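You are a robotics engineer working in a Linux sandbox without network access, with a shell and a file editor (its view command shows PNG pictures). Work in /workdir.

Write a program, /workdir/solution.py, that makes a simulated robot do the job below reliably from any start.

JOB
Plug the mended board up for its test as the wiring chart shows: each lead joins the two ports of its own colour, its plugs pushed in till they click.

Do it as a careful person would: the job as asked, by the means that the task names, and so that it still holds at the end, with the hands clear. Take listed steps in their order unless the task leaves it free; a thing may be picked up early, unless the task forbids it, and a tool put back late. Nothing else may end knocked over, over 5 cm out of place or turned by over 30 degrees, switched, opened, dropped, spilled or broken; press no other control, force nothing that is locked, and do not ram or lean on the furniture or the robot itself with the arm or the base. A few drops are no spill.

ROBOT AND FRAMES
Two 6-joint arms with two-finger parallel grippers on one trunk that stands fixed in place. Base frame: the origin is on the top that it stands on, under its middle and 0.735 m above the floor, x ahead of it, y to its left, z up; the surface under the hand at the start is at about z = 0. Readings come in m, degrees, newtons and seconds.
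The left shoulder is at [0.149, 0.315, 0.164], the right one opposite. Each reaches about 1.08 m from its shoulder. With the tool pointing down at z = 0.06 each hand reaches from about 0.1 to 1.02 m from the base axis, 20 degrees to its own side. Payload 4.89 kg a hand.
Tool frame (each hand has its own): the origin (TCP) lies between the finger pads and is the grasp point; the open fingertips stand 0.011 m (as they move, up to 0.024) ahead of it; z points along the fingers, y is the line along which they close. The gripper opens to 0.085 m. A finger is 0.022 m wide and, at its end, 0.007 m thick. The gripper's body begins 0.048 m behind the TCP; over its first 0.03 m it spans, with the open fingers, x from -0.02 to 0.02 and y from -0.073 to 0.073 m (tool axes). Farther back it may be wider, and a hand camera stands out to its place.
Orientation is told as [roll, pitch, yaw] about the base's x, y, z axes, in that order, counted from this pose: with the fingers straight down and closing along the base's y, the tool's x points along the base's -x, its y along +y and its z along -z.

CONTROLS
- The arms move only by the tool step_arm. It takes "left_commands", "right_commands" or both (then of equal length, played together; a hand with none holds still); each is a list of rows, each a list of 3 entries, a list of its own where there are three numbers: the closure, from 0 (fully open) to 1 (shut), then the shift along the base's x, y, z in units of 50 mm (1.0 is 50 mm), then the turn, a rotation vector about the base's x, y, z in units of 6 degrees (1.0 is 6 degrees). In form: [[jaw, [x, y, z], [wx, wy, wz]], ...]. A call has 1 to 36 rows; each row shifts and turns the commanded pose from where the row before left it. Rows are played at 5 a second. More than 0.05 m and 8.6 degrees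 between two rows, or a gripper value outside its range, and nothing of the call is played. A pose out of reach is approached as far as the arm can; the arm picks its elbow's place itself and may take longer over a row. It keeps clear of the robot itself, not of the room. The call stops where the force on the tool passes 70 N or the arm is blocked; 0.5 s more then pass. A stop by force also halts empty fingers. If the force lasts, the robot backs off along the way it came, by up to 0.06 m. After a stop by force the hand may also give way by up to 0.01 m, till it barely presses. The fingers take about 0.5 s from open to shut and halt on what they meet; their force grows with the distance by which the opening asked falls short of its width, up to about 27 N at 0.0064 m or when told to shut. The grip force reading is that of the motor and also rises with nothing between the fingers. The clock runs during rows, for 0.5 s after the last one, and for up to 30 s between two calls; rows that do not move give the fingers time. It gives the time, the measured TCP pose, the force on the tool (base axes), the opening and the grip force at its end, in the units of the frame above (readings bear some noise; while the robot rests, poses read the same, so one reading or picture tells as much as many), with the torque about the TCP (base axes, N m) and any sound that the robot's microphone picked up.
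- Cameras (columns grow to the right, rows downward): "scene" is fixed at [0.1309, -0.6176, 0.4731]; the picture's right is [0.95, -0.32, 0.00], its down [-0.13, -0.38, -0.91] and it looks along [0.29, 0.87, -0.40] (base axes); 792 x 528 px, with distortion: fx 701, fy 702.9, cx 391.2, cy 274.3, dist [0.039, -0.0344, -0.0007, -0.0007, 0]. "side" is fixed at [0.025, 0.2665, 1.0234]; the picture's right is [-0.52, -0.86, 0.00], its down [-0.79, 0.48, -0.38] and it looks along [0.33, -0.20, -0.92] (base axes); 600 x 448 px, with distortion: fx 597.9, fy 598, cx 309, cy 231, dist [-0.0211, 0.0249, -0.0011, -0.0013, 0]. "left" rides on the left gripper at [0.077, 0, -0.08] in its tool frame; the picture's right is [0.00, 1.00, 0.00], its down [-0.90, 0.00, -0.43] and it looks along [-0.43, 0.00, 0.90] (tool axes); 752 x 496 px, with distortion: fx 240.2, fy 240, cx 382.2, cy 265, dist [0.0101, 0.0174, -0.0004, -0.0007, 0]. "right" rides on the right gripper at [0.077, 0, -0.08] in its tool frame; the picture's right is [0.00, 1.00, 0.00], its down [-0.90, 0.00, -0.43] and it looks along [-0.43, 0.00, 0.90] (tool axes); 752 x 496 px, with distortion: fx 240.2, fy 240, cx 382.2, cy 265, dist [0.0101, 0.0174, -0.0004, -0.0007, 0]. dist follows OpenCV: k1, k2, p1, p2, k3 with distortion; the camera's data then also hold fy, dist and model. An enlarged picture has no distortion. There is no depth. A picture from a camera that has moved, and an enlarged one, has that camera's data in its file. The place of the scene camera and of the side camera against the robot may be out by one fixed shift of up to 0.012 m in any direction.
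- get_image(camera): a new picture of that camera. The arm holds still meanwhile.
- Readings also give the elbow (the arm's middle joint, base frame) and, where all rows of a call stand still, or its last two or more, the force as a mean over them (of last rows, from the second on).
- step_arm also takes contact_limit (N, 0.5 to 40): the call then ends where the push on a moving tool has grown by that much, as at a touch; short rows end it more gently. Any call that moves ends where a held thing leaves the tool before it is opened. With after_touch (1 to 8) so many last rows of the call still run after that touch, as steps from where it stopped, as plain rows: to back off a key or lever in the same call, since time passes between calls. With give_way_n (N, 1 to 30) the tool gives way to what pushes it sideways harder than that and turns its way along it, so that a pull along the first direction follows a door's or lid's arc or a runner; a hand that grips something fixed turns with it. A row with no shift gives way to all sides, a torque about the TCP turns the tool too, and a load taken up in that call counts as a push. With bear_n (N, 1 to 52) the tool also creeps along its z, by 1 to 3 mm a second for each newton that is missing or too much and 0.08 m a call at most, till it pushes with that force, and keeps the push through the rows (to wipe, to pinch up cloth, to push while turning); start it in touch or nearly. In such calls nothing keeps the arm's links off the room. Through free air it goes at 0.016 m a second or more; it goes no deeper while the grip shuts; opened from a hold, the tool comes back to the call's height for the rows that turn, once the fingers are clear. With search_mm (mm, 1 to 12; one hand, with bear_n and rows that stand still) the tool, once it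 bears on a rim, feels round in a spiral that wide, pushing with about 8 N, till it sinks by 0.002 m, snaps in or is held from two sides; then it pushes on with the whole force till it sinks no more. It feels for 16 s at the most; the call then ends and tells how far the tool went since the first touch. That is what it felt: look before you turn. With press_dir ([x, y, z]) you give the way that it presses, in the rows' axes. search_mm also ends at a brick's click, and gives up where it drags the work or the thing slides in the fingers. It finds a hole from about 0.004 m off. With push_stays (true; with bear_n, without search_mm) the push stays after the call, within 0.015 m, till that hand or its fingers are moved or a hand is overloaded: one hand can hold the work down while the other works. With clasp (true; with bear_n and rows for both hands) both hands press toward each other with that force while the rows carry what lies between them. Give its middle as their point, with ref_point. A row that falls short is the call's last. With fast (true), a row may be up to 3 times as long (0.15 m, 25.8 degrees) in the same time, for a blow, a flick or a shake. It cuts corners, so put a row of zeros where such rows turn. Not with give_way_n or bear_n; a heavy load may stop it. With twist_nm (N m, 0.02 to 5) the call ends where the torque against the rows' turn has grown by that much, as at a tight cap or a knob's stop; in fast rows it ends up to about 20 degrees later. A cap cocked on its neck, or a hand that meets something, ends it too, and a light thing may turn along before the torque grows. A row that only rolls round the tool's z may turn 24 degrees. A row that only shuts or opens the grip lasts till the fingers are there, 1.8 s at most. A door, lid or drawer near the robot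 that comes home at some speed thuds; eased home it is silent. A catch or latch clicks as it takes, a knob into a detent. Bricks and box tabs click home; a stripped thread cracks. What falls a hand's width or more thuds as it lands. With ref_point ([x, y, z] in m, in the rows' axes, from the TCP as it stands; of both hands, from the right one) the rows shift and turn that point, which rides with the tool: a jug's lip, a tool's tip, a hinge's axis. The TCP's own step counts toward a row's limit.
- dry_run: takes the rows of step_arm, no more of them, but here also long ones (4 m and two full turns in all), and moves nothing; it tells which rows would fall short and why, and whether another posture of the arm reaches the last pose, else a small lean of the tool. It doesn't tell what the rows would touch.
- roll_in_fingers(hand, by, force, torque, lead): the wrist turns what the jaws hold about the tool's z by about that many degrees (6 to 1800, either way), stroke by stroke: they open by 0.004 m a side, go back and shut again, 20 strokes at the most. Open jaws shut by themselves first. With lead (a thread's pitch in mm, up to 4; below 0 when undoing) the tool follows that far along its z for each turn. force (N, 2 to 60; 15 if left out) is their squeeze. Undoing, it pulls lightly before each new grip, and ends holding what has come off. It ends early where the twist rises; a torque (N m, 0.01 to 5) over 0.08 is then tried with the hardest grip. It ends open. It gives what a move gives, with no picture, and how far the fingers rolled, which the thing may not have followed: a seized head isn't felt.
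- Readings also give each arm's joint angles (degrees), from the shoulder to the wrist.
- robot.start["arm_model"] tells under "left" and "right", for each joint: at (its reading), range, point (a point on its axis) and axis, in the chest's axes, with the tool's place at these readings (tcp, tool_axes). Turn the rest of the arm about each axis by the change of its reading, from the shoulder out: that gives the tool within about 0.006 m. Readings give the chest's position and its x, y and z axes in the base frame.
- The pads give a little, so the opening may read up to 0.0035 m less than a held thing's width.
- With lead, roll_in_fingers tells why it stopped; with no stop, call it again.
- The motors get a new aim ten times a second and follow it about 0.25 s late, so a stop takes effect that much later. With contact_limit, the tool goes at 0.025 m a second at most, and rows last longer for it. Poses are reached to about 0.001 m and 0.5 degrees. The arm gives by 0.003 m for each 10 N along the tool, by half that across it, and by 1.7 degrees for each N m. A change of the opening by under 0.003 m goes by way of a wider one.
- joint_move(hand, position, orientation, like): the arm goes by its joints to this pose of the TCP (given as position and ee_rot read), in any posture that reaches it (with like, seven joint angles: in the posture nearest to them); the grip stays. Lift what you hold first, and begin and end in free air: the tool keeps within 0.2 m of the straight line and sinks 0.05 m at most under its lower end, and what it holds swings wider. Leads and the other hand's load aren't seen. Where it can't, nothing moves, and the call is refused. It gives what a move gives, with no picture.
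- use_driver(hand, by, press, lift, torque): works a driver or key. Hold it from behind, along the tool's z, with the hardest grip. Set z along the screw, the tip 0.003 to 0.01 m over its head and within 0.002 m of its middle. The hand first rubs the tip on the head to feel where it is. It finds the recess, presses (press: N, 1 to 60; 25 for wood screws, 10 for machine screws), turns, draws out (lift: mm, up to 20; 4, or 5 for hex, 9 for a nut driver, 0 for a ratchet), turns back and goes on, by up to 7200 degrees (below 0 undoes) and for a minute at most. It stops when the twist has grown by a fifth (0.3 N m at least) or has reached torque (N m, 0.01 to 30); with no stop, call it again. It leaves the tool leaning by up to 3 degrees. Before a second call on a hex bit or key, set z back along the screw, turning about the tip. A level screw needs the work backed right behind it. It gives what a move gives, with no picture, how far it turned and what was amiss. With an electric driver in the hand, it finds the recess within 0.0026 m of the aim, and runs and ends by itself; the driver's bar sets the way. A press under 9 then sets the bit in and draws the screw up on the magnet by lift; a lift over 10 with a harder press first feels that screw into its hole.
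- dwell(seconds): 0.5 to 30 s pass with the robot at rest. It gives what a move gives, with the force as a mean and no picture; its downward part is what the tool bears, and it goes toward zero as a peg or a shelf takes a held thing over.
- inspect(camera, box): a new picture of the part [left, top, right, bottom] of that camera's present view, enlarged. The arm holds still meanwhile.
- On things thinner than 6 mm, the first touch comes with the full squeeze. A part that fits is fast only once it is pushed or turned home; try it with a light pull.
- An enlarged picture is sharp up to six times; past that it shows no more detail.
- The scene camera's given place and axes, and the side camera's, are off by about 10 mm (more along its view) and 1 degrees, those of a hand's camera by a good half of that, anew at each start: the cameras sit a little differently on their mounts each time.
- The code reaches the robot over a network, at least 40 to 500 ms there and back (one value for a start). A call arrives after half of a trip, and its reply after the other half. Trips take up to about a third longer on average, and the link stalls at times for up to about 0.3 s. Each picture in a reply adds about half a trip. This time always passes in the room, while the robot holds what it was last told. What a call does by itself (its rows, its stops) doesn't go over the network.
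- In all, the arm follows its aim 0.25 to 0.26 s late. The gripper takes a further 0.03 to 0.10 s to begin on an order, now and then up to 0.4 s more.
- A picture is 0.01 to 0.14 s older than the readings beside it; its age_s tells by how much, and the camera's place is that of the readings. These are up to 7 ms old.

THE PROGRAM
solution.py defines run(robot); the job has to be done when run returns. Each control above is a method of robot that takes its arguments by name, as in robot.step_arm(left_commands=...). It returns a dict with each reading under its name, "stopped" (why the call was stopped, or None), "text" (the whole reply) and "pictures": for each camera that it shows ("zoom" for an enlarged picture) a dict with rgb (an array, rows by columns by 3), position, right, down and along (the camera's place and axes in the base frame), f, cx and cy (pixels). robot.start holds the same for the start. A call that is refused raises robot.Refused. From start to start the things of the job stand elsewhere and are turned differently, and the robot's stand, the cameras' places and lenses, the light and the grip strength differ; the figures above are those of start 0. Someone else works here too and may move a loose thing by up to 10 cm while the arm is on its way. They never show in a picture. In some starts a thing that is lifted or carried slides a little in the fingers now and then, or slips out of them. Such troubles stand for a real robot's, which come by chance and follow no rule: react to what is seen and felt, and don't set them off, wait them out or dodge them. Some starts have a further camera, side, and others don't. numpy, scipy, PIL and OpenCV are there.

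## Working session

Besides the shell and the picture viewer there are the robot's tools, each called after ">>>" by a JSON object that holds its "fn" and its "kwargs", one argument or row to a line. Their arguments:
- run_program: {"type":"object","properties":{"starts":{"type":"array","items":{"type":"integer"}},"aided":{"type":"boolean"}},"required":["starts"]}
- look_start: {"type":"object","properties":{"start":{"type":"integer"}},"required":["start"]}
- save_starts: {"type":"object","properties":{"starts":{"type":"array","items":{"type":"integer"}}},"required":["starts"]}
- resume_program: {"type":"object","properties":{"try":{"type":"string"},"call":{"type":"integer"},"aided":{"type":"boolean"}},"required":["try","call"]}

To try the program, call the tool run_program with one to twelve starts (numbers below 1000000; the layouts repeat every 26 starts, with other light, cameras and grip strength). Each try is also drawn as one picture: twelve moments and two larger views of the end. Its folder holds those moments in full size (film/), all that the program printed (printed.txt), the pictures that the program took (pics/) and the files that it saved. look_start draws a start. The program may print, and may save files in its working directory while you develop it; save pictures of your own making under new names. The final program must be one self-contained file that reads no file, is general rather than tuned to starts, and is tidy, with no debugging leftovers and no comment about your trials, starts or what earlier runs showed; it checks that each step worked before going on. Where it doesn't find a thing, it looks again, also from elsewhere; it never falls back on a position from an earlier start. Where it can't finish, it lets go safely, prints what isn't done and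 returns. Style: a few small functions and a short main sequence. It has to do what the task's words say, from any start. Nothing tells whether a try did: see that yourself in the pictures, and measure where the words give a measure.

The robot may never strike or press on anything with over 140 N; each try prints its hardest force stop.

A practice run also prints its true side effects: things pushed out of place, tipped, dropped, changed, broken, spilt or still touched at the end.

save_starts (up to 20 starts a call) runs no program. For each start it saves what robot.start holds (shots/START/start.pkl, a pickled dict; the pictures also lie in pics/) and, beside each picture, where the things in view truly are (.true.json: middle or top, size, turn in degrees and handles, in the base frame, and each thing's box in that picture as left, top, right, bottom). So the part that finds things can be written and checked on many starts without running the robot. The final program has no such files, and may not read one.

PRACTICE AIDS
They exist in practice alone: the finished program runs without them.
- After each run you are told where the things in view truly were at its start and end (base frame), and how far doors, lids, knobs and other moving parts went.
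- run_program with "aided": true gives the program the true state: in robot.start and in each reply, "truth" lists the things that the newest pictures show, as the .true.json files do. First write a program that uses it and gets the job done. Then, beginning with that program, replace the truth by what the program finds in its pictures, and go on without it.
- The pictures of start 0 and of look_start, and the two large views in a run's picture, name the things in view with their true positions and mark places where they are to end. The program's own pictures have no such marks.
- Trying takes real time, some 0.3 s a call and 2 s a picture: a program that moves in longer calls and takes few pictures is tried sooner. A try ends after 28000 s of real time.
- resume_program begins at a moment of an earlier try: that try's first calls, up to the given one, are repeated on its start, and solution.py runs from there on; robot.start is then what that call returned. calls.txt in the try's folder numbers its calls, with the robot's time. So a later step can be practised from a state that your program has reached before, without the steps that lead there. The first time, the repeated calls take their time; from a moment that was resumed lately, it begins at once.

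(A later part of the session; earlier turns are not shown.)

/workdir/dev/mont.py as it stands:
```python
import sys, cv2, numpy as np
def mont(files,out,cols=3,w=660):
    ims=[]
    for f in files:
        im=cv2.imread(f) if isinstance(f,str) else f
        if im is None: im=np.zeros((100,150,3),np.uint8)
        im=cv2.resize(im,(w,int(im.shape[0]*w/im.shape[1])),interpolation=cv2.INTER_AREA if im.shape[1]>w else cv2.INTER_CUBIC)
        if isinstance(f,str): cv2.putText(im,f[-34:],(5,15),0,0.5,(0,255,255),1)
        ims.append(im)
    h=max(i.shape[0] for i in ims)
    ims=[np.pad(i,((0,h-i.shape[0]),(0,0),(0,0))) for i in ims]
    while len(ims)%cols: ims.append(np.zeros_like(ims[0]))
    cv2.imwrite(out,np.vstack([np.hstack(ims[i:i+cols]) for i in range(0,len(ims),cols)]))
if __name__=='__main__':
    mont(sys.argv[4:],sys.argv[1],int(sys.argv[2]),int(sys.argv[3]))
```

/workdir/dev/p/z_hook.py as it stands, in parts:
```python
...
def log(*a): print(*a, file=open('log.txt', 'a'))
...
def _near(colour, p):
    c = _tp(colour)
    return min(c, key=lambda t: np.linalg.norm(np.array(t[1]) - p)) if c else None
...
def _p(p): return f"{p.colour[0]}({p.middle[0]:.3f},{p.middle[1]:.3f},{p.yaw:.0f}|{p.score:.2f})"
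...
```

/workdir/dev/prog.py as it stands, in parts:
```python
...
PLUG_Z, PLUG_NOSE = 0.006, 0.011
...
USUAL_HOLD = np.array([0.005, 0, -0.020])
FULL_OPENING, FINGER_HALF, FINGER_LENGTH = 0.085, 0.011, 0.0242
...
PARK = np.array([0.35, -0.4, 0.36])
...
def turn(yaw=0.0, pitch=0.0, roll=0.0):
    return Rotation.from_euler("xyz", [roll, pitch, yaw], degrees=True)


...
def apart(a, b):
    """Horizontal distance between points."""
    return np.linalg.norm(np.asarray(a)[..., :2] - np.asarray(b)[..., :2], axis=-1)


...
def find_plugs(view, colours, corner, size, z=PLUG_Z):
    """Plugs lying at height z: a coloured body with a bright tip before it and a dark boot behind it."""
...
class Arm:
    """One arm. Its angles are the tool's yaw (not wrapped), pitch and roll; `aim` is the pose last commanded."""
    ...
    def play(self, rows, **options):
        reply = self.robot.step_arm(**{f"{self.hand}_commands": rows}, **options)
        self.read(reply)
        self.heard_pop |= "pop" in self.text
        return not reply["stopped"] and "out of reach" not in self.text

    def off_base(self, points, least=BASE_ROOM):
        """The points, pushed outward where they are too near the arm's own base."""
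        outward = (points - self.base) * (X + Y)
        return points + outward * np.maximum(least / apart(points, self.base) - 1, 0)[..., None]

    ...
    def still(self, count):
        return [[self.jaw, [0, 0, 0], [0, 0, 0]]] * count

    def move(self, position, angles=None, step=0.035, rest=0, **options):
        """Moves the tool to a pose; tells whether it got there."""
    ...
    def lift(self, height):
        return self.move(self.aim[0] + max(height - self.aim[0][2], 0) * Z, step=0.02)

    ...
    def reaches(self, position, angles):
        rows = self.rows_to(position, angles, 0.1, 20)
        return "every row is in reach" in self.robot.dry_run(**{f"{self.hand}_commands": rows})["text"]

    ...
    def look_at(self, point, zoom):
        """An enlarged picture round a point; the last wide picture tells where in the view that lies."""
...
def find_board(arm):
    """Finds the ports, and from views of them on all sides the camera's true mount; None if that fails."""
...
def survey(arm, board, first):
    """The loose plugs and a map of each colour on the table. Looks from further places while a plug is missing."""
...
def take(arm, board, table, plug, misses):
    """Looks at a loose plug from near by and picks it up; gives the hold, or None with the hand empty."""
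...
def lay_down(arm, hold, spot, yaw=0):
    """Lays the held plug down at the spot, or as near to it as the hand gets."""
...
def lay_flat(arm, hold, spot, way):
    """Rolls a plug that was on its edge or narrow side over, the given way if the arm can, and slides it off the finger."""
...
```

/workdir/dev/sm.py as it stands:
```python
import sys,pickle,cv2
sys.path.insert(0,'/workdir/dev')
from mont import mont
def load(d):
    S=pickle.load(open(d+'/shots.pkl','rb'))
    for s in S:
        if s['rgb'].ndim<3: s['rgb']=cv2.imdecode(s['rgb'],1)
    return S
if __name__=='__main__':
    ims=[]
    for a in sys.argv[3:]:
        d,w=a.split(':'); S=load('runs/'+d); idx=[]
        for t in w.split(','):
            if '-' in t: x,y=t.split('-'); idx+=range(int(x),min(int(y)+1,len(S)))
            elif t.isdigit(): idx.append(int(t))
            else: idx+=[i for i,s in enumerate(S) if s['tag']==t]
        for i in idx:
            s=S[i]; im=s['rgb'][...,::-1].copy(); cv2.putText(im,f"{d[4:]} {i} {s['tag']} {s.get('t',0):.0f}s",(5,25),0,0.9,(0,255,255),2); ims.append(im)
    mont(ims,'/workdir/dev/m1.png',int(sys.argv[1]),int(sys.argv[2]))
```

```bash
cd /workdir && grep -E "choose_grip.* b\(|parking|hoist|lay_flat" runs/024_start51/log.txt | cut -c1-150;  awk '{match($0,/(t=|mv )[0-9]+/); t=substr($0,RSTART+2,RLENGTH-2)+0; if (t>=330 && t<=385) print}' runs/024_start51/log.txt | cut -c1-180
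```

```text
choose_grip t=46.6 b(0.292,0.122,-23|1.30) (-5, 0, 0, 34) true ('b', [0.291, 0.122, 0.006], -23.0, 90) [0.2s]
parking_spot t=55.3 [0.169  0.0796 0.006 ] [0.1s]
hoist t=69.9 True [ 0.1188 -0.1304  0.006 ] [0.169  0.0796 0.006 ] [0.0s]
parking_spot t=93.8 [ 0.3489 -0.0405  0.006 ] [0.1s]
hoist t=109.1 True [ 0.3289 -0.1005  0.006 ] [0.338  0.1474 0.006 ] [0.0s]
parking_spot t=139.9 [ 0.3489 -0.0405  0.006 ] [0.1s]
parking_spot t=166.8 [0.3492 0.4695 0.006 ] [0.1s]
parking_spot t=192.5 [0.3091 0.2295 0.006 ] [0.1s]
hoist t=208.0 True [ 0.2689 -0.1205  0.006 ] [0.338  0.1034 0.006 ] [0.0s]
parking_spot t=239.2 [ 0.2689 -0.1205  0.006 ] [0.1s]
parking_spot t=268.1 [0.3491 0.2495 0.006 ] [0.1s]
parking_spot t=292.8 [0.3491 0.2695 0.006 ] [0.1s]
choose_grip t=308.7 b(0.165,0.075,89|1.14) (-5, 0, 0, 34) true ('b', [0.164, 0.076, 0.009], 180.0, 89) [0.2s]
parking_spot t=319.2 [0.159  0.0696 0.006 ] [0.1s]
lay_flat t=330.5 70 -1 [0.0s]
choose_grip t=344.4 b(0.147,0.071,80|1.21) (-5, 0, 0, 34) true ('b', [0.147, 0.072, 0.01], 259.0, 90) [0.2s]
parking_spot t=354.6 [0.149  0.0696 0.006 ] [0.1s]
lay_flat t=365.4 70 -1 [0.0s]
choose_grip t=379.3 b(0.130,0.066,82|1.22) (-5, 0, 0, 34) true ('b', [0.13, 0.067, 0.01], 262.0, 90) [0.3s]
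parking_spot t=390.5 [0.129  0.0696 0.006 ] [0.1s]
lay_flat t=401.5 70 1 [0.0s]
choose_grip t=415.4 b(0.113,0.066,82|1.27) (-5, 0, 0, 34) true ('b', [0.112, 0.067, 0.011], 262.0, 90) [0.3s]
parking_spot t=425.7 [0.119  0.0796 0.006 ] [0.1s]
lay_flat t=436.6 70 1 [0.0s]
choose_grip t=450.9 b(0.103,0.081,78|1.26) (-5, 0, 0, 34) true ('b', [0.103, 0.081, 0.011], 258.0, 90) [0.3s]
parking_spot t=461.1 [0.119  0.0796 0.006 ] [0.1s]
lay_flat t=472.1 70 -1 [0.0s]
choose_grip t=486.5 b(0.100,0.074,78|1.26) (-5, 0, 0, 34) true ('b', [0.1, 0.074, 0.011], 258.0, 90) [0.3s]
parking_spot t=497.5 [0.119  0.0796 0.006 ] [0.1s]
lay_flat t=508.3 70 -1 [0.0s]
choose_grip t=522.6 b(0.104,0.078,76|1.26) (-5, 0, 0, 34) true ('b', [0.103, 0.078, 0.011], 255.0, 90) [0.3s]
parking_spot t=533.0 [0.119  0.0796 0.006 ] [0.1s]
lay_flat t=543.9 70 1 [0.0s]
choose_grip t=558.1 b(0.104,0.075,74|1.28) (-5, 0, 0, 34) true ('b', [0.104, 0.076, 0.011], 254.0, 90) [0.2s]
parking_spot t=568.1 [0.119  0.0796 0.006 ] [0.1s]
lay_flat t=578.7 70 1 [0.0s]
choose_grip t=593.0 b(0.116,0.082,62|1.28) (-5, 0, 0, 34) true ('b', [0.116, 0.082, 0.011], 242.0, 90) [0.4s]
parking_spot t=603.5 [0.119  0.0796 0.006 ] [0.1s]
lay_flat t=613.7 70 -1 [0.0s]
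choose_grip t=628.0 b(0.107,0.076,70|1.27) (-5, 0, 0, 34) true ('b', [0.107, 0.076, 0.011], 250.0, 90) [0.2s]
parking_spot t=638.7 [0.119  0.0796 0.006 ] [0.1s]
lay_flat t=649.3 70 -1 [0.0s]
choose_grip t=663.5 b(0.111,0.076,68|1.28) (-5, 0, 0, 34) true ('b', [0.11, 0.077, 0.011], 246.0, 90) [0.3s]
parking_spot t=673.8 [0.119  0.0796 0.006 ] [0.1s]
lay_flat t=684.4 70 1 [0.0s]
choose_grip t=698.5 b(0.108,0.078,66|1.27) (-5, 0, 0, 34) true ('b', [0.108, 0.078, 0.011], 245.0, 90) [0.2s]
parking_spot t=708.4 [0.119  0.0796 0.006 ] [0.1s]
lay_flat t=718.9 70 1 [0.0s]
choose_grip t=732.8 b(0.118,0.081,56|1.29) (-5, 0, 0, 34) true ('b', [0.117, 0.082, 0.011], 235.0, 90) [0.4s]
parking_spot t=743.0 [0.119  0.0796 0.006 ] [0.1s]
lay_flat t=753.2 70 -1 [0.0s]
    mv 330.5 l 3 [0.1556 0.0695 0.0758] [-0.1, 0.0, -0.2] 0.0456 [-0.4, -0.1, 0.1]
lay_flat t=330.5 70 -1 [0.0s]
    mv 333.3 l 11 [0.3479 0.1691 0.2669] [-0.2, 9.8, 0.0] 0.0456 [0.2, -0.1, 0.6]
    mv 335.8 l 6 [0.3195 0.0512 0.2182] [-0.2, 9.8, 0.0] 0.0456 [0.3, -0.3, 0.2]
    mv 339.1 l 10 [0.3709 0.2888 0.2182] [-0.1, 10.1, 0.1] 0.0456 [-0.1, -0.6, 0.1]
    mv 341.9 l 8 [0.2719 0.139  0.2505] [-0.1, 10.1, 0.1] 0.0456 [0.2, -0.1, -0.1]
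survey t=341.9 b(0.146,0.069,80|1.30) b(0.087,-0.154,-128|1.19) [2.1s]
next_step t=341.9 b(0.146,0.069,80|1.30) -> [0.3781 0.2355 0.0325] [0.0s]
    mv 344.4 l 7 [0.2077 0.0706 0.1086] [-0.1, 0.1, -0.1] 0.0456 [0.0, -0.4, -0.3]
choose_grip t=344.4 b(0.147,0.071,80|1.21) (-5, 0, 0, 34) true ('b', [0.147, 0.072, 0.01], 259.0, 90) [0.2s]
choose_pose t=344.4 (array([0.1466, 0.0663, 0.0255]), array([80.,  0.,  0.])) [0.0s]
    mv 348.0 l 12 [0.148  0.065  0.0658] [80.1, -0.2, -0.1] 0.0337 [0.8, -0.5, 0.7]
    mv 351.4 l 14 [0.1486 0.0661 0.0251] [79.9, -0.1, -0.1] 0.0337 [-0.7, 0.0, 1.0]
    mv 353.4 l 7 [0.1486 0.0661 0.0251] [79.9, -0.1, -0.1] 0.0122 [-0.1, -0.4, -0.3]
    mv 354.6 l 3 [0.1495 0.066  0.076 ] [79.9, -0.1, -0.1] 0.0122 [-1.5, 0.1, 0.3]
take t=354.6 Hold(offset=array([ 0.0048,  0.    , -0.0191]), lean=np.float64(0.0), roll=70) [0.4s]
parking_spot t=354.6 [0.149  0.0696 0.006 ] [0.1s]
    mv 357.7 l 12 [0.1431 0.0683 0.0947] [0.0, 0.0, -0.1] 0.0122 [0.6, 0.1, -1.4]
    mv 358.6 l 1 [0.1431 0.0687 0.0947] [0.1, 0.1, -0.1] 0.0122 [0.8, 1.0, 0.1]
    mv 359.6 l 2 [0.1442 0.0688 0.0648] [0.1, 0.1, -0.2] 0.0122 [-1.1, 0.8, 0.6]
    mv 362.8 l 13 [0.1437 0.069  0.0266] [0.1, 0.0, -0.2] 0.0122 [-0.3, -0.2, -0.4]
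    mv 364.2 l 3 [0.1437 0.069  0.0266] [0.1, 0.1, -0.2] 0.0456 [-0.8, -0.6, -0.7]
    mv 365.4 l 3 [0.1439 0.07   0.0757] [0.1, 0.1, -0.2] 0.0456 [0.3, -0.7, 0.7]
lay_flat t=365.4 70 -1 [0.0s]
    mv 368.2 l 11 [0.3472 0.169  0.268 ] [-0.1, 10.3, 0.1] 0.0456 [0.1, 0.0, -1.0]
    mv 370.7 l 6 [0.3188 0.051  0.2202] [-0.1, 10.3, 0.1] 0.0456 [0.5, 0.1, -1.0]
    mv 373.9 l 10 [0.3697 0.2906 0.2197] [-0.1, 10.3, 0.1] 0.0456 [-0.2, -0.5, -0.4]
    mv 376.5 l 8 [0.2689 0.1401 0.2475] [-0.1, 10.3, 0.2] 0.0456 [0.2, -0.8, 0.1]
survey t=376.5 b(0.128,0.065,83|1.29) b(0.078,-0.151,-130|1.19) [1.9s]
next_step t=376.5 b(0.128,0.065,83|1.29) -> [0.3781 0.2355 0.0325] [0.0s]
    mv 379.3 l 8 [0.1865 0.0644 0.1093] [0.0, 0.1, 0.1] 0.0456 [-0.6, 0.4, -0.9]
choose_grip t=379.3 b(0.130,0.066,82|1.22) (-5, 0, 0, 34) true ('b', [0.13, 0.067, 0.01], 262.0, 90) [0.3s]
choose_pose t=379.3 (array([0.1293, 0.0615, 0.0255]), array([82.5,  0. ,  0. ])) [0.0s]
    mv 382.9 l 12 [0.1288 0.0617 0.0648] [82.5, -0.2, 0.0] 0.0336 [-0.7, 0.2, 0.8]
```

```bash
cd /workdir && cat > dev/p/z_reach.py <<'EOF'

def _run(robot):
    arm, other = Arm(robot, "left"), Arm(robot, "right")
    other.lift(PARK[2]); other.move(PARK)
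    arm.move((0.33, 0.12, 0.12), (0, 0, 0)); arm.jaw = 1; arm.move(*arm.aim, rest=3)
    for name, angles, z in (("roll+70", (0, 0, 70), .05), ("roll-70", (0, 0, -70), .05), ("lean-17", (0, -17, 0), .035), ("lean-10", (0, -10, 0), .035)):
        log(name)
        for x in (0.43, 0.37, 0.33, 0.29, 0.25, 0.21, 0.17, 0.13):
            log(x, ''.join('#' if arm.reaches(np.array([x, y, z]) - turn(*angles).apply(USUAL_HOLD), np.array(angles, float)) else '.' for y in np.arange(0.5, -0.16, -0.05)))
EOF
cat dev/prog.py dev/p/z_hook.py dev/p/z_reach.py > solution.py; python3 dev/sm.py 5 380 024_start50:37,39,40,42,44 024_start63:58,62,64,66,68 024_start51:take
```

```text
(no output)
```

>>> {"fn": "run_program", "kwargs": {
  "starts": [0],
  "aided": true
}}

```text
start 0: the program ran to its end; ended at 80 s after 452 calls; force stops 0; side effects: none; picture: runs/025_start0/film.png
truly, at the start (base frame, m): blue lead middle [0.258, 0.0, 0.003]; blue plug middle [0.348, 0.046, 0.006], turned -78.0 degrees; blue plug middle [0.359, -0.005, 0.006], turned -78.0 degrees; green lead middle [0.154, 0.295, 0.003]; green plug middle [0.234, 0.358, 0.006], turned -67.0 degrees; green plug middle [0.254, 0.31, 0.006], turned -67.0 degrees; yellow lead middle [0.246, -0.086, 0.003]; yellow plug middle [0.341, -0.051, 0.006], turned -85.0 degrees; yellow plug middle [0.346, -0.103, 0.006], turned -85.0 degrees; red lead middle [0.218, 0.211, 0.003]; red plug middle [0.312, 0.249, 0.006], turned -83.0 degrees; red plug middle [0.319, 0.198, 0.006], turned -83.0 degrees; wiring chart middle [0.591, 0.166, 0.133], turned -90.0 degrees; red scrap tray middle [0.32, 0.595, 0.014], turned -90.0 degrees; new copper stator middle [0.41, 0.715, 0.019], turned -90.0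 degrees; burnt stator middle [0.235, 0.715, 0.019], turned -90.0 degrees
truly, at the end (base frame, m): blue lead middle [0.258, 0.0, 0.003]; blue plug middle [0.348, 0.046, 0.006], turned -78.0 degrees; blue plug middle [0.359, -0.005, 0.006], turned -78.0 degrees; green lead middle [0.154, 0.295, 0.003]; green plug middle [0.234, 0.358, 0.006], turned -67.0 degrees; green plug middle [0.254, 0.31, 0.006], turned -67.0 degrees; yellow lead middle [0.246, -0.086, 0.003]; yellow plug middle [0.341, -0.051, 0.006], turned -85.0 degrees; yellow plug middle [0.346, -0.103, 0.006], turned -85.0 degrees; red lead middle [0.218, 0.211, 0.003]; red plug middle [0.312, 0.249, 0.006], turned -83.0 degrees; red plug middle [0.319, 0.198, 0.006], turned -83.0 degrees; wiring chart middle [0.591, 0.166, 0.133], turned -90.0 degrees; white block capacitor middle [0.325, -0.32, 0.018], turned -90.0 degrees; power board leaflet middle [0.549, -0.49, 0.133], turned -90.0 degrees; finned heat sink middle [0.215, -0.305, 0.02], turned -90.0 degrees
```

View /workdir/dev/m1.png

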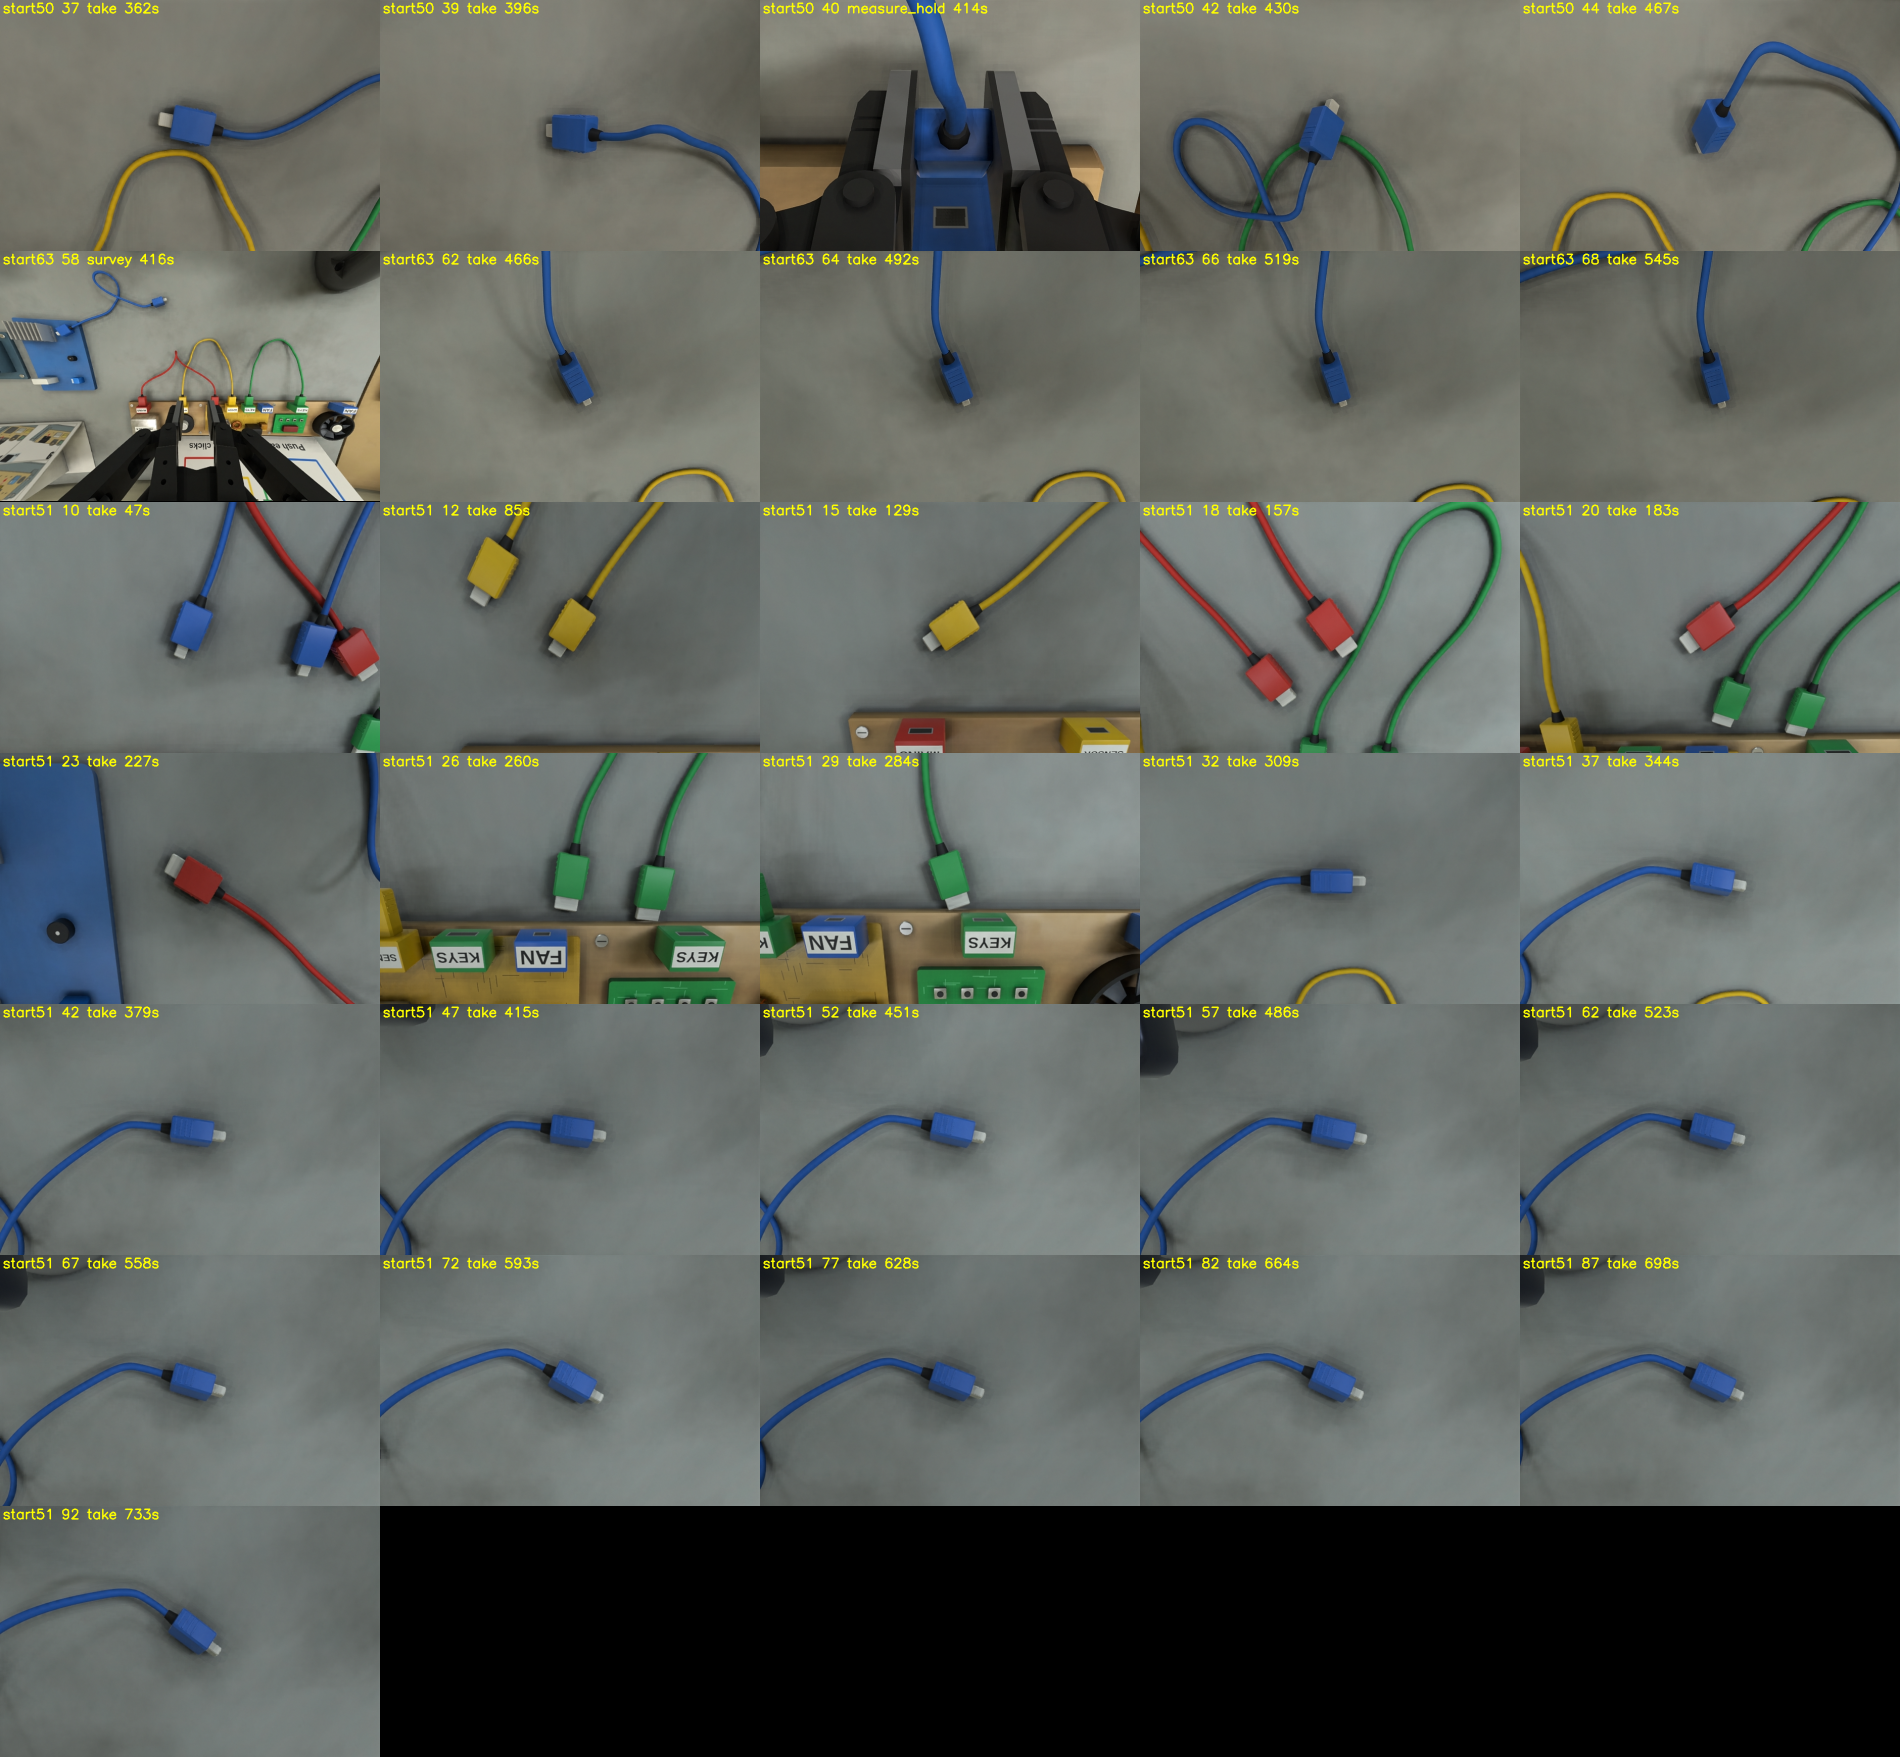

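```bash
cd /workdir && grep -v " mv " runs/025_start0/log.txt; grep -E "parking|hoist" runs/024_start63/log.txt | head -5; for s in 024_start63 024_start51 024_start55 024_start59 024_start66 021_start33 021_start37 021_start46; do echo $s; grep -E "^survey" runs/$s/log.txt | head -3 | cut -c1-230; grep -E "^hoist" runs/$s/log.txt | head -1; done
```

```text
roll+70
0.43 #############.
0.37 #############.
0.33 ##############
0.29 ##############
0.25 .############.
0.21 ..#######.....
0.17 ...######.....
0.13 ....#####.....
roll-70
0.43 ##############
0.37 ##############
0.33 ##############
0.29 ..........####
0.25 ...........###
0.21 ...........###
0.17 ............##
0.13 ............##
lean-17
0.43 ##############
0.37 ....##########
0.33 .....#########
0.29 ......########
0.25 .......#######
0.21 .......#######
0.17 .......#######
0.13 .......###.###
lean-10
0.43 ##############
0.37 ##############
0.33 ....##########
0.29 .....#########
0.25 ......########
0.21 ......########
0.17 .......#######
0.13 .......###.###
parking_spot t=57.7 [ 0.3291 -0.0793  0.006 ] [0.1s]
parking_spot t=84.4 [0.1391 0.0207 0.006 ] [0.1s]
hoist t=98.4 True [ 0.3191 -0.0793  0.006 ] [0.1391 0.0207 0.006 ] [0.0s]
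parking_spot t=134.0 [0.3291 0.2407 0.006 ] [0.1s]
parking_spot t=175.0 [0.2291 0.0807 0.006 ] [0.1s]
024_start63
survey t=44.6 r(0.272,0.216,-8|1.32) r(0.279,0.268,-6|1.32) b(0.347,0.126,-20|1.31) b(0.330,0.076,-20|1.28) y(0.222,0.070,-32|1.26) y(0.197,0.026,-30|1.22) g(0.340,0.411,-18|1.21) g(0.355,0.465,-8|1.19) [1.2s]
survey t=70.5 r(0.272,0.216,-8|1.33) r(0.279,0.268,-8|1.30) b(0.346,0.117,33|1.29) g(0.340,0.410,-20|1.21) g(0.353,0.459,-21|1.20) y(0.229,0.035,-45|1.18) b(0.332,-0.079,-42|1.18) y(0.198,0.026,-30|1.04) [1.3s]
survey t=121.3 r(0.272,0.216,-8|1.32) r(0.279,0.268,-7|1.31) y(0.228,0.036,-44|1.31) y(0.196,0.025,-31|1.30) g(0.341,0.412,-14|1.29) b(0.144,0.020,108|1.27) g(0.354,0.462,-15|1.24) b(0.144,0.002,-96|0.89) [4.6s]
hoist t=98.4 True [ 0.3191 -0.0793  0.006 ] [0.1391 0.0207 0.006 ] [0.0s]
024_start51
survey t=43.1 r(0.273,0.263,39|1.30) r(0.306,0.224,40|1.30) b(0.290,0.121,-24|1.28) y(0.307,-0.056,-36|1.26) g(0.364,0.250,-7|1.23) b(0.302,0.197,-10|1.21) y(0.278,-0.100,-36|1.21) g(0.370,0.301,-9|1.20) [1.3s]
survey t=80.8 r(0.305,0.225,37|1.32) r(0.273,0.263,39|1.31) b(0.164,0.078,84|1.27) y(0.307,-0.056,-36|1.25) g(0.363,0.250,-8|1.24) y(0.278,-0.100,-36|1.21) g(0.370,0.301,-10|1.20) b(0.099,-0.159,-109|0.98) [1.4s]
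survey t=124.9 r(0.305,0.225,37|1.32) r(0.274,0.263,38|1.31) b(0.164,0.076,89|1.27) y(0.334,-0.068,-59|1.26) g(0.364,0.251,-6|1.24) g(0.370,0.301,-9|1.20) b(0.099,-0.158,-114|1.03) [1.5s]
hoist t=69.9 True [ 0.1188 -0.1304  0.006 ] [0.169  0.0796 0.006 ] [0.0s]
024_start55
survey t=49.3 r(0.302,0.212,-36|1.29) r(0.271,0.170,-36|1.28) b(0.365,0.115,-4|1.26) y(0.330,-0.040,30|1.21) g(0.353,0.345,-6|1.20) g(0.359,0.400,0|1.16) b(0.369,0.167,-3|1.16) y(0.356,-0.086,28|1.13) [1.2s]
survey t=80.0 r(0.302,0.212,-36|1.29) r(0.271,0.171,-38|1.28) b(0.187,0.061,-44|1.26) b(0.367,0.165,2|1.21) g(0.354,0.347,-3|1.20) y(0.331,-0.041,30|1.20) g(0.360,0.400,0|1.18) y(0.357,-0.086,28|1.15) [1.3s]
survey t=126.2 r(0.302,0.212,-35|1.28) b(0.172,0.111,48|1.28) r(0.275,0.177,-32|1.28) y(0.331,-0.040,29|1.21) g(0.354,0.347,-2|1.20) g(0.360,0.400,1|1.17) y(0.357,-0.085,28|1.13) b(0.156,-0.129,-12|1.11) [1.1s]
hoist t=112.0 True [ 0.1291 -0.1301  0.006 ] [0.1693 0.1099 0.006 ] [0.0s]
024_start59
survey t=53.9 r(0.293,0.202,22|1.32) r(0.274,0.250,22|1.30) b(0.368,0.061,-18|1.27) y(0.268,0.019,5|1.27) b(0.352,0.012,-19|1.24) y(0.272,-0.032,5|1.23) g(0.333,0.453,33|1.18) g(0.358,0.402,23|1.17) [1.3s]
survey t=85.8 r(0.293,0.202,22|1.32) r(0.274,0.251,22|1.30) y(0.269,0.016,7|1.27) b(0.367,0.057,20|1.24) y(0.272,-0.033,4|1.21) g(0.333,0.454,33|1.18) g(0.358,0.403,24|1.18) b(0.301,-0.133,-48|1.17) [1.3s]
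survey t=133.2 r(0.293,0.202,22|1.32) r(0.274,0.251,22|1.30) y(0.269,0.016,6|1.27) b(0.169,0.081,68|1.26) y(0.272,-0.032,5|1.23) g(0.358,0.402,23|1.18) g(0.333,0.453,33|1.18) b(0.164,-0.203,-107|0.96) [1.3s]
hoist t=118.9 True [ 0.1687 -0.1299  0.006 ] [0.1691 0.0801 0.006 ] [0.0s]
024_start66
survey t=48.3 r(0.284,0.226,-9|1.32) r(0.293,0.277,-8|1.29) b(0.270,0.070,28|1.27) y(0.282,-0.036,-18|1.25) b(0.312,0.029,22|1.23) g(0.350,0.399,14|1.19) y(0.264,-0.082,-20|1.19) g(0.342,0.451,16|1.18) [1.4s]
survey t=92.5 r(0.285,0.225,-10|1.31) r(0.293,0.277,-8|1.29) y(0.289,-0.011,-28|1.27) b(0.170,0.117,56|1.26) y(0.267,-0.082,-42|1.21) g(0.350,0.393,2|1.19) g(0.342,0.451,16|1.19) b(0.169,-0.143,-59|1.14) [1.4s]
survey t=123.7 r(0.284,0.226,-8|1.31) r(0.293,0.277,-8|1.30) b(0.170,0.117,56|1.27) y(0.268,-0.062,-76|1.26) g(0.350,0.393,3|1.19) g(0.342,0.451,16|1.19) b(0.169,-0.143,-60|1.15) [1.3s]
hoist t=78.4 True [ 0.1489 -0.1304  0.006 ] [0.169  0.1196 0.006 ] [0.0s]
021_start33
survey t=42.8 r(0.292,0.202,22|1.32) r(0.273,0.250,22|1.30) y(0.267,0.018,4|1.26) b(0.368,0.061,-18|1.25) y(0.271,-0.033,3|1.24) b(0.352,0.011,-20|1.21) g(0.356,0.406,32|1.17) g(0.332,0.453,34|1.16) [1.3s]
survey t=68.1 r(0.292,0.202,22|1.32) r(0.273,0.250,23|1.30) y(0.268,0.014,6|1.27) y(0.271,-0.033,4|1.24) b(0.366,0.058,20|1.20) g(0.357,0.407,32|1.17) g(0.332,0.453,34|1.17) b(0.301,-0.134,-48|1.17) [1.4s]
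survey t=107.7 r(0.292,0.201,22|1.32) r(0.273,0.250,22|1.30) y(0.268,0.014,6|1.27) b(0.167,0.082,62|1.25) y(0.271,-0.031,4|1.25) g(0.357,0.406,33|1.18) g(0.332,0.453,34|1.16) b(0.198,-0.142,-34|1.12) [1.4s]
hoist t=95.2 True [ 0.1686 -0.1305  0.006 ] [0.1687 0.0795 0.006 ] [0.0s]
021_start37
survey t=49.1 r(0.271,0.216,-8|1.32) r(0.279,0.267,-6|1.32) y(0.222,0.069,-31|1.27) b(0.347,0.124,-20|1.24) y(0.196,0.025,-30|1.23) b(0.331,0.075,-20|1.20) g(0.341,0.414,-10|1.19) g(0.353,0.458,-22|1.18) [1.4s]
survey t=78.6 r(0.279,0.267,-6|1.32) r(0.271,0.215,-8|1.32) b(0.345,0.117,34|1.22) g(0.341,0.414,-10|1.19) g(0.355,0.465,-8|1.18) b(0.331,-0.082,-42|1.16) y(0.227,0.040,-44|1.14) y(0.197,0.025,-30|1.02) [1.6s]
survey t=134.4 r(0.272,0.215,-8|1.33) r(0.279,0.267,-7|1.32) y(0.196,0.024,-32|1.29) g(0.340,0.411,-15|1.25) y(0.227,0.040,-44|1.25) b(0.052,-0.048,-135|1.24) g(0.353,0.460,-18|1.21) b(0.282,-0.082,-39|1.14) [5.8s]
hoist t=108.9 True [0.1389 0.0198 0.006 ] [ 0.279  -0.0801  0.006 ] [0.0s]
021_start46
survey t=47.0 r(0.266,0.200,-18|1.32) r(0.286,0.249,-18|1.31) b(0.281,0.089,34|1.29) y(0.246,0.041,-7|1.27) g(0.331,0.331,35|1.26) y(0.240,-0.011,-8|1.26) b(0.310,0.047,32|1.25) g(0.297,0.371,32|1.21) [1.2s]
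survey t=87.5 r(0.266,0.200,-18|1.33) r(0.286,0.249,-18|1.31) b(0.171,0.137,86|1.28) g(0.331,0.330,35|1.26) y(0.240,-0.011,-8|1.26) y(0.246,0.041,-8|1.24) g(0.296,0.371,34|1.22) b(0.116,-0.116,-48|1.16) [1.2s]
survey t=117.6 r(0.266,0.200,-18|1.32) r(0.286,0.249,-18|1.31) y(0.253,-0.012,-72|1.28) b(0.179,0.136,77|1.27) g(0.331,0.330,34|1.26) g(0.296,0.372,36|1.22) b(0.116,-0.116,-48|1.16) [1.2s]
hoist t=75.6 True [ 0.1594 -0.1005  0.006 ] [0.1693 0.1395 0.006 ] [0.0s]
```

```bash
cd /workdir && cat > dev/p/z_roll.py <<'EOF'

def press(arm, middle, yaw, sideways, force=4):
    way = turn(yaw).apply(Y) * np.sign(sideways)
    arm.jaw = 1
    at = middle * (X + Y) - 0.003 * way + (FINGER_LENGTH + 0.024) * Z
    arm.move(at + 0.02 * Z, (yaw, 0, 0)); arm.move(at)
    arm.play(arm.still(6), bear_n=force)
    if sideways:
        for _ in range(3):
            arm.play([[1, list(way * abs(sideways) / 12 / 0.05), [0, 0, 0]]] * 4, bear_n=force)
    arm.play(arm.still(4), bear_n=force)
    arm.look_at(arm.position - 0.03 * Z, 3); log('TRUE pressed', _near('blue', middle))
    arm.lift(0.1)

def see(arm, p):
    arm.move(arm.off_base(p + [0.06, 0, 0.104]), (0, 0, 0), rest=2)
    view = arm.look_at(p, 2.4); t = _near('blue', p)
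    f = find_plugs(view, ['blue'], p[:2] - 0.06, (120, 120))
    log('TRUE', t, 'seen', f and _p(f[0]))
    return f[0]

def _run(robot):
    arm = Arm(robot, "left")
    board = find_board(arm)
    plug = see(arm, np.array(START))
    for sideways in MOVES:
        press(arm, plug.middle, plug.yaw, sideways)
        plug = see(arm, plug.middle)
START, MOVES = [0.164, 0.076, 0.006], [0.024, 0, -0.024]
EOF
cat dev/prog.py dev/p/z_hook.py dev/p/z_roll.py > solution.py; grep -E " (29[5-9]|30[0-6])\.[0-9] s" runs/024_start51/calls.txt | tr '\n' ';'; grep -E " (389|39[0-3])\.[0-9] s" runs/024_start50/calls.txt | tr '\n' ';';  grep -E " (41[0-6]|46[0-5])\.[0-9] s" runs/024_start63/calls.txt | tr '\n' ';'; grep -E " (46[0-5])\.[0-9] s" runs/024_start50/calls.txt | tr '\n' ';'; grep -E "mv (29[5-9]|30[0-6])" runs/024_start51/log.txt | cut -c1-100
```

```text
162 295.2 s step_arm;163 295.3 s inspect;164 296.6 s step_arm;165 300.5 s step_arm;166 301.9 s step_arm;167 303.1 s step_arm;168 305.5 s step_arm;169 305.6 s get_image;207 389.5 s step_arm;208 392.5 s step_arm;209 392.7 s get_image;231 410.7 s step_arm;232 413.2 s step_arm;233 413.4 s get_image;234 415.9 s step_arm;235 416.1 s get_image;259 462.4 s step_arm;260 462.5 s get_image;246 461.6 s step_arm;247 464.1 s step_arm;248 464.4 s get_image;    mv 295.2 l 3 [0.3561 0.3198 0.0509] [-0.1, -0.2, -0.3] 0.0181 [-0.6, 0.2, 0.3]
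    mv 296.6 l 2 [0.3637 0.3196 0.0512] [-0.1, -2.4, -0.2] 0.0181 [0.2, -0.1, -1.0]
    mv 300.5 l 3 [0.3746 0.3202 0.0514] [0.1, 0.9, -0.2] 0.0181 [-1.8, -0.2, -0.6] the left tool wen
    mv 301.9 l 3 [0.3746 0.3202 0.0514] [0.1, 0.9, -0.2] 0.0267 [0.0, 0.0, 0.7]
    mv 303.1 l 3 [0.374  0.3192 0.1025] [0.1, 0.8, -0.2] 0.0267 [0.7, -0.1, -0.5]
    mv 305.5 l 9 [0.3508 0.1676 0.2734] [0.1, 9.9, 0.1] 0.0267 [-0.4, -1.0, 0.1]
```

>>> {"fn": "resume_program", "kwargs": {
  "try": "024_start51",
  "call": 168,
  "aided": true
}}

```text
start 51: the program ran to its end; ended at 405 s after 50 calls; force stops 0; side effects: none; picture: runs/026_start51/film.png
truly, at the start (base frame, m): blue lead middle [0.202, 0.185, 0.004]; blue plug middle [0.302, 0.198, 0.007], turned -100.0 degrees; blue plug middle [0.291, 0.122, 0.006], turned -113.0 degrees; green lead middle [0.277, 0.311, 0.003]; green plug middle [0.37, 0.303, 0.006], turned -97.0 degrees; green plug middle [0.364, 0.251, 0.006], turned -97.0 degrees; yellow lead middle [0.211, -0.022, 0.003]; yellow plug middle [0.307, -0.055, 0.006], turned -124.0 degrees; yellow plug middle [0.278, -0.098, 0.006], turned -124.0 degrees; red lead middle [0.216, 0.181, 0.005]; red plug middle [0.274, 0.264, 0.006], turned -52.0 degrees; red plug middle [0.306, 0.226, 0.006], turned -49.0 degrees; wiring chart middle [0.595, 0.251, 0.133], turned -90.0 degrees; red scrap tray middle [0.32, 0.595, 0.014], turned -90.0 degrees; new copper stator middle [0.41, 0.715, 0.019], turned -90.0 degrees; burnt stator middle [0.235, 0.715, 0.019], turned -90.0 degrees
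truly, at the end (base frame, m): blue lead middle [0.202, -0.062, 0.003]; blue plug middle [0.089, -0.145, 0.006], turned 118.0 degrees; blue plug middle [0.17, 0.072, 0.006], turned 23.0 degrees; green lead middle [0.288, 0.268, 0.019]; green plug middle [0.379, 0.32, 0.033], turned -90.0 degrees; green plug middle [0.379, 0.192, 0.033], turned -90.0 degrees; yellow lead middle [0.266, 0.091, 0.009]; yellow plug middle [0.379, 0.148, 0.032], turned -90.0 degrees; yellow plug middle [0.308, -0.039, 0.006], turned -145.0 degrees; red lead middle [0.334, 0.004, 0.017]; red plug middle [0.379, -0.085, 0.032], turned -90.0 degrees; red plug middle [0.379, 0.104, 0.033], turned -90.0 degrees; round buzzer middle [0.27, -0.25, 0.011], turned -90.0 degrees; blue relay middle [0.325, -0.25, 0.014], turned -90.0 degrees; power board leaflet middle [0.549, -0.49, 0.133], turned -90.0 degrees; white block capacitor middle [0.325, -0.32, 0.018], turned -90.0 degrees
```

```bash
cd /workdir && awk '/^find_board/{f=1} f' runs/026_start51/log.txt | grep -v shot | cut -c1-170
```

```text
find_board t=341.7 [0.3891 0.1696 0.    ] 0.00 mount [ 0.0002 -0.0024 -0.003  -0.0113  0.0087  0.0034] [11.7s]
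    mv 354.2 l 8 [0.2239 0.0813 0.1054] [-0.2, -0.1, -0.1] 0.0853 [-0.3, 0.3, -0.7]
TRUE ('b', [0.171, 0.072, 0.006], 109.0, 88) seen b(0.171,0.072,109|1.32)
    mv 358.2 l 16 [0.1729 0.0765 0.0658] [109.0, 0.2, -0.2] 0.0001 [-0.3, 1.0, 0.3]
    mv 359.0 l 1 [0.1721 0.076  0.0453] [108.9, 0.1, -0.1] 0.0001 [-0.4, -0.1, -0.6]
    mv 360.8 l 6 [0.1719 0.0767 0.038 ] [108.9, 0.1, -0.1] 0.0001 [0.6, -1.2, -0.3]
    mv 362.2 l 4 [0.1655 0.0733 0.0357] [108.9, 0.1, -0.2] 0.0001 [1.6, 0.4, 3.3]
    mv 363.6 l 4 [0.1571 0.0706 0.0357] [108.9, 0.1, -0.2] 0.0001 [0.2, 0.6, 4.4]
    mv 365.0 l 4 [0.1498 0.0677 0.0359] [108.9, 0.1, -0.3] 0.0001 [3.4, 0.7, 3.3]
    mv 366.4 l 4 [0.1498 0.0677 0.0359] [108.9, 0.1, -0.3] 0.0001 [1.5, -0.2, 2.9]
TRUE pressed ('b', [0.156, 0.065, 0.006], 114.0, 90)
    mv 367.9 l 4 [0.1484 0.0677 0.0974] [108.9, 0.2, -0.1] 0.0001 [-0.7, 0.6, -0.6]
    mv 372.1 l 18 [0.2306 0.0719 0.1092] [-0.2, 0.1, 0.5] 0.0001 [-0.3, -0.7, -0.8]
TRUE ('b', [0.156, 0.066, 0.007], 116.0, 87) seen b(0.157,0.066,116|1.33)
    mv 376.3 l 17 [0.1563 0.0647 0.0661] [115.4, 0.0, 0.2] 0.0001 [-1.0, 0.1, -0.4]
    mv 377.1 l 1 [0.1556 0.0652 0.0469] [115.2, -0.1, 0.2] 0.0001 [0.5, 0.7, -0.6]
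    mv 378.9 l 6 [0.1555 0.0653 0.0392] [115.2, -0.1, 0.2] 0.0001 [-0.1, 0.8, 0.0]
    mv 380.3 l 4 [0.1553 0.0652 0.0359] [115.2, 0.0, 0.2] 0.0001 [-1.7, 1.1, 4.1]
TRUE pressed ('b', [0.156, 0.066, 0.006], 116.0, 90)
    mv 381.8 l 4 [0.1548 0.0647 0.0983] [115.2, 0.0, 0.2] 0.0001 [0.1, 0.5, 1.0]
    mv 386.2 l 19 [0.2167 0.065  0.1086] [0.0, 0.0, 0.3] 0.0001 [-0.4, -0.2, 0.0]
TRUE ('b', [0.156, 0.066, 0.007], 116.0, 87) seen b(0.157,0.065,116|1.32)
    mv 390.4 l 17 [0.1539 0.0632 0.0656] [116.0, -0.2, 0.0] 0.0001 [-0.2, -0.2, 0.2]
    mv 391.2 l 1 [0.1549 0.0636 0.0457] [115.9, -0.2, 0.1] 0.0001 [-0.2, 0.2, 0.8]
    mv 393.0 l 6 [0.1548 0.0636 0.0377] [115.9, -0.2, 0.1] 0.0001 [0.3, -0.4, -1.0]
    mv 394.4 l 4 [0.1616 0.0663 0.0358] [115.8, -0.1, 0.1] 0.0001 [-1.8, -0.3, 3.0]
    mv 395.8 l 4 [0.1689 0.0703 0.0358] [115.8, -0.1, 0.2] 0.0001 [-3.3, -0.4, 4.2]
    mv 397.2 l 4 [0.1764 0.0743 0.0359] [115.8, -0.1, 0.1] 0.0001 [-0.6, -0.7, 4.1]
    mv 398.6 l 4 [0.1764 0.0743 0.0359] [115.8, -0.1, 0.1] 0.0001 [-1.4, 0.5, 3.3]
TRUE pressed ('b', [0.171, 0.072, 0.006], 114.0, 90)
    mv 400.1 l 4 [0.1766 0.0742 0.0987] [115.8, -0.1, 0.1] 0.0001 [0.1, 1.1, -0.8]
    mv 404.5 l 19 [0.2177 0.0667 0.1092] [0.3, 0.2, 0.0] 0.0001 [1.0, 0.5, 0.4]
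TRUE ('b', [0.17, 0.072, 0.006], 113.0, 88) seen b(0.171,0.071,112|1.32)
```

```bash
cd /workdir && cat > dev/p/z_roll.py <<'EOF'

def press(arm, middle, yaw, sideways, force=4):
    way = turn(yaw).apply(Y) * np.sign(sideways)
    arm.jaw = 1
    at = middle * (X + Y) - 0.002 * way + (FINGER_LENGTH + 0.023) * Z
    arm.move(at + 0.02 * Z, (yaw, 0, 0)); arm.move(at)
    arm.play(arm.still(5) + [[1, list(way * abs(sideways) / 12 / 0.05), [0, 0, 0]]] * 12 + arm.still(6), bear_n=force)
    arm.lift(0.1)

def see(arm, p, c, tag):
    arm.move(arm.off_base(p + [0.06, 0, 0.104]), (0, 0, 0), rest=2)
    view = arm.look_at(p, 2.4)
    f = sorted(find_plugs(view, [c], p[:2] - 0.06, (120, 120)), key=lambda q: apart(q.middle, p))
    log('TRUE', tag, _near(c, f[0].middle), 'seen', f and _p(f[0]))
    return f[0]

def _run(robot):
    arm, other = Arm(robot, "left"), Arm(robot, "right")
    other.lift(PARK[2]); other.move(PARK)
    board = find_board(arm)
    table = survey(arm, board, 0)
    plug = min((p for p in table.plugs if p.colour == 'yellow'), key=lambda p: p.middle[1])
    spot = np.array([0.30, plug.middle[1] - 0.03, PLUG_Z])
    for way, sideways in ((1, 0.024), (1, -0.024), (-1, 0.024), (-1, -0.024), (1, 0.02), (1, 0.028)):
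        hold = take(arm, board, table, plug, [])
        if hold.roll == 0: lay_flat(arm, hold._replace(roll=70), spot, way)
        else: lay_down(arm, hold, spot)
        plug = see(arm, spot, 'yellow', 'tipped')
        press(arm, plug.middle, plug.yaw, sideways)
        plug = see(arm, plug.middle + turn(plug.yaw).apply(Y) * sideways * 0.6, 'yellow', f'rolled {sideways}')
EOF
cat dev/prog.py dev/p/z_hook.py dev/p/z_roll.py > solution.py
```

```text
(no output)
```

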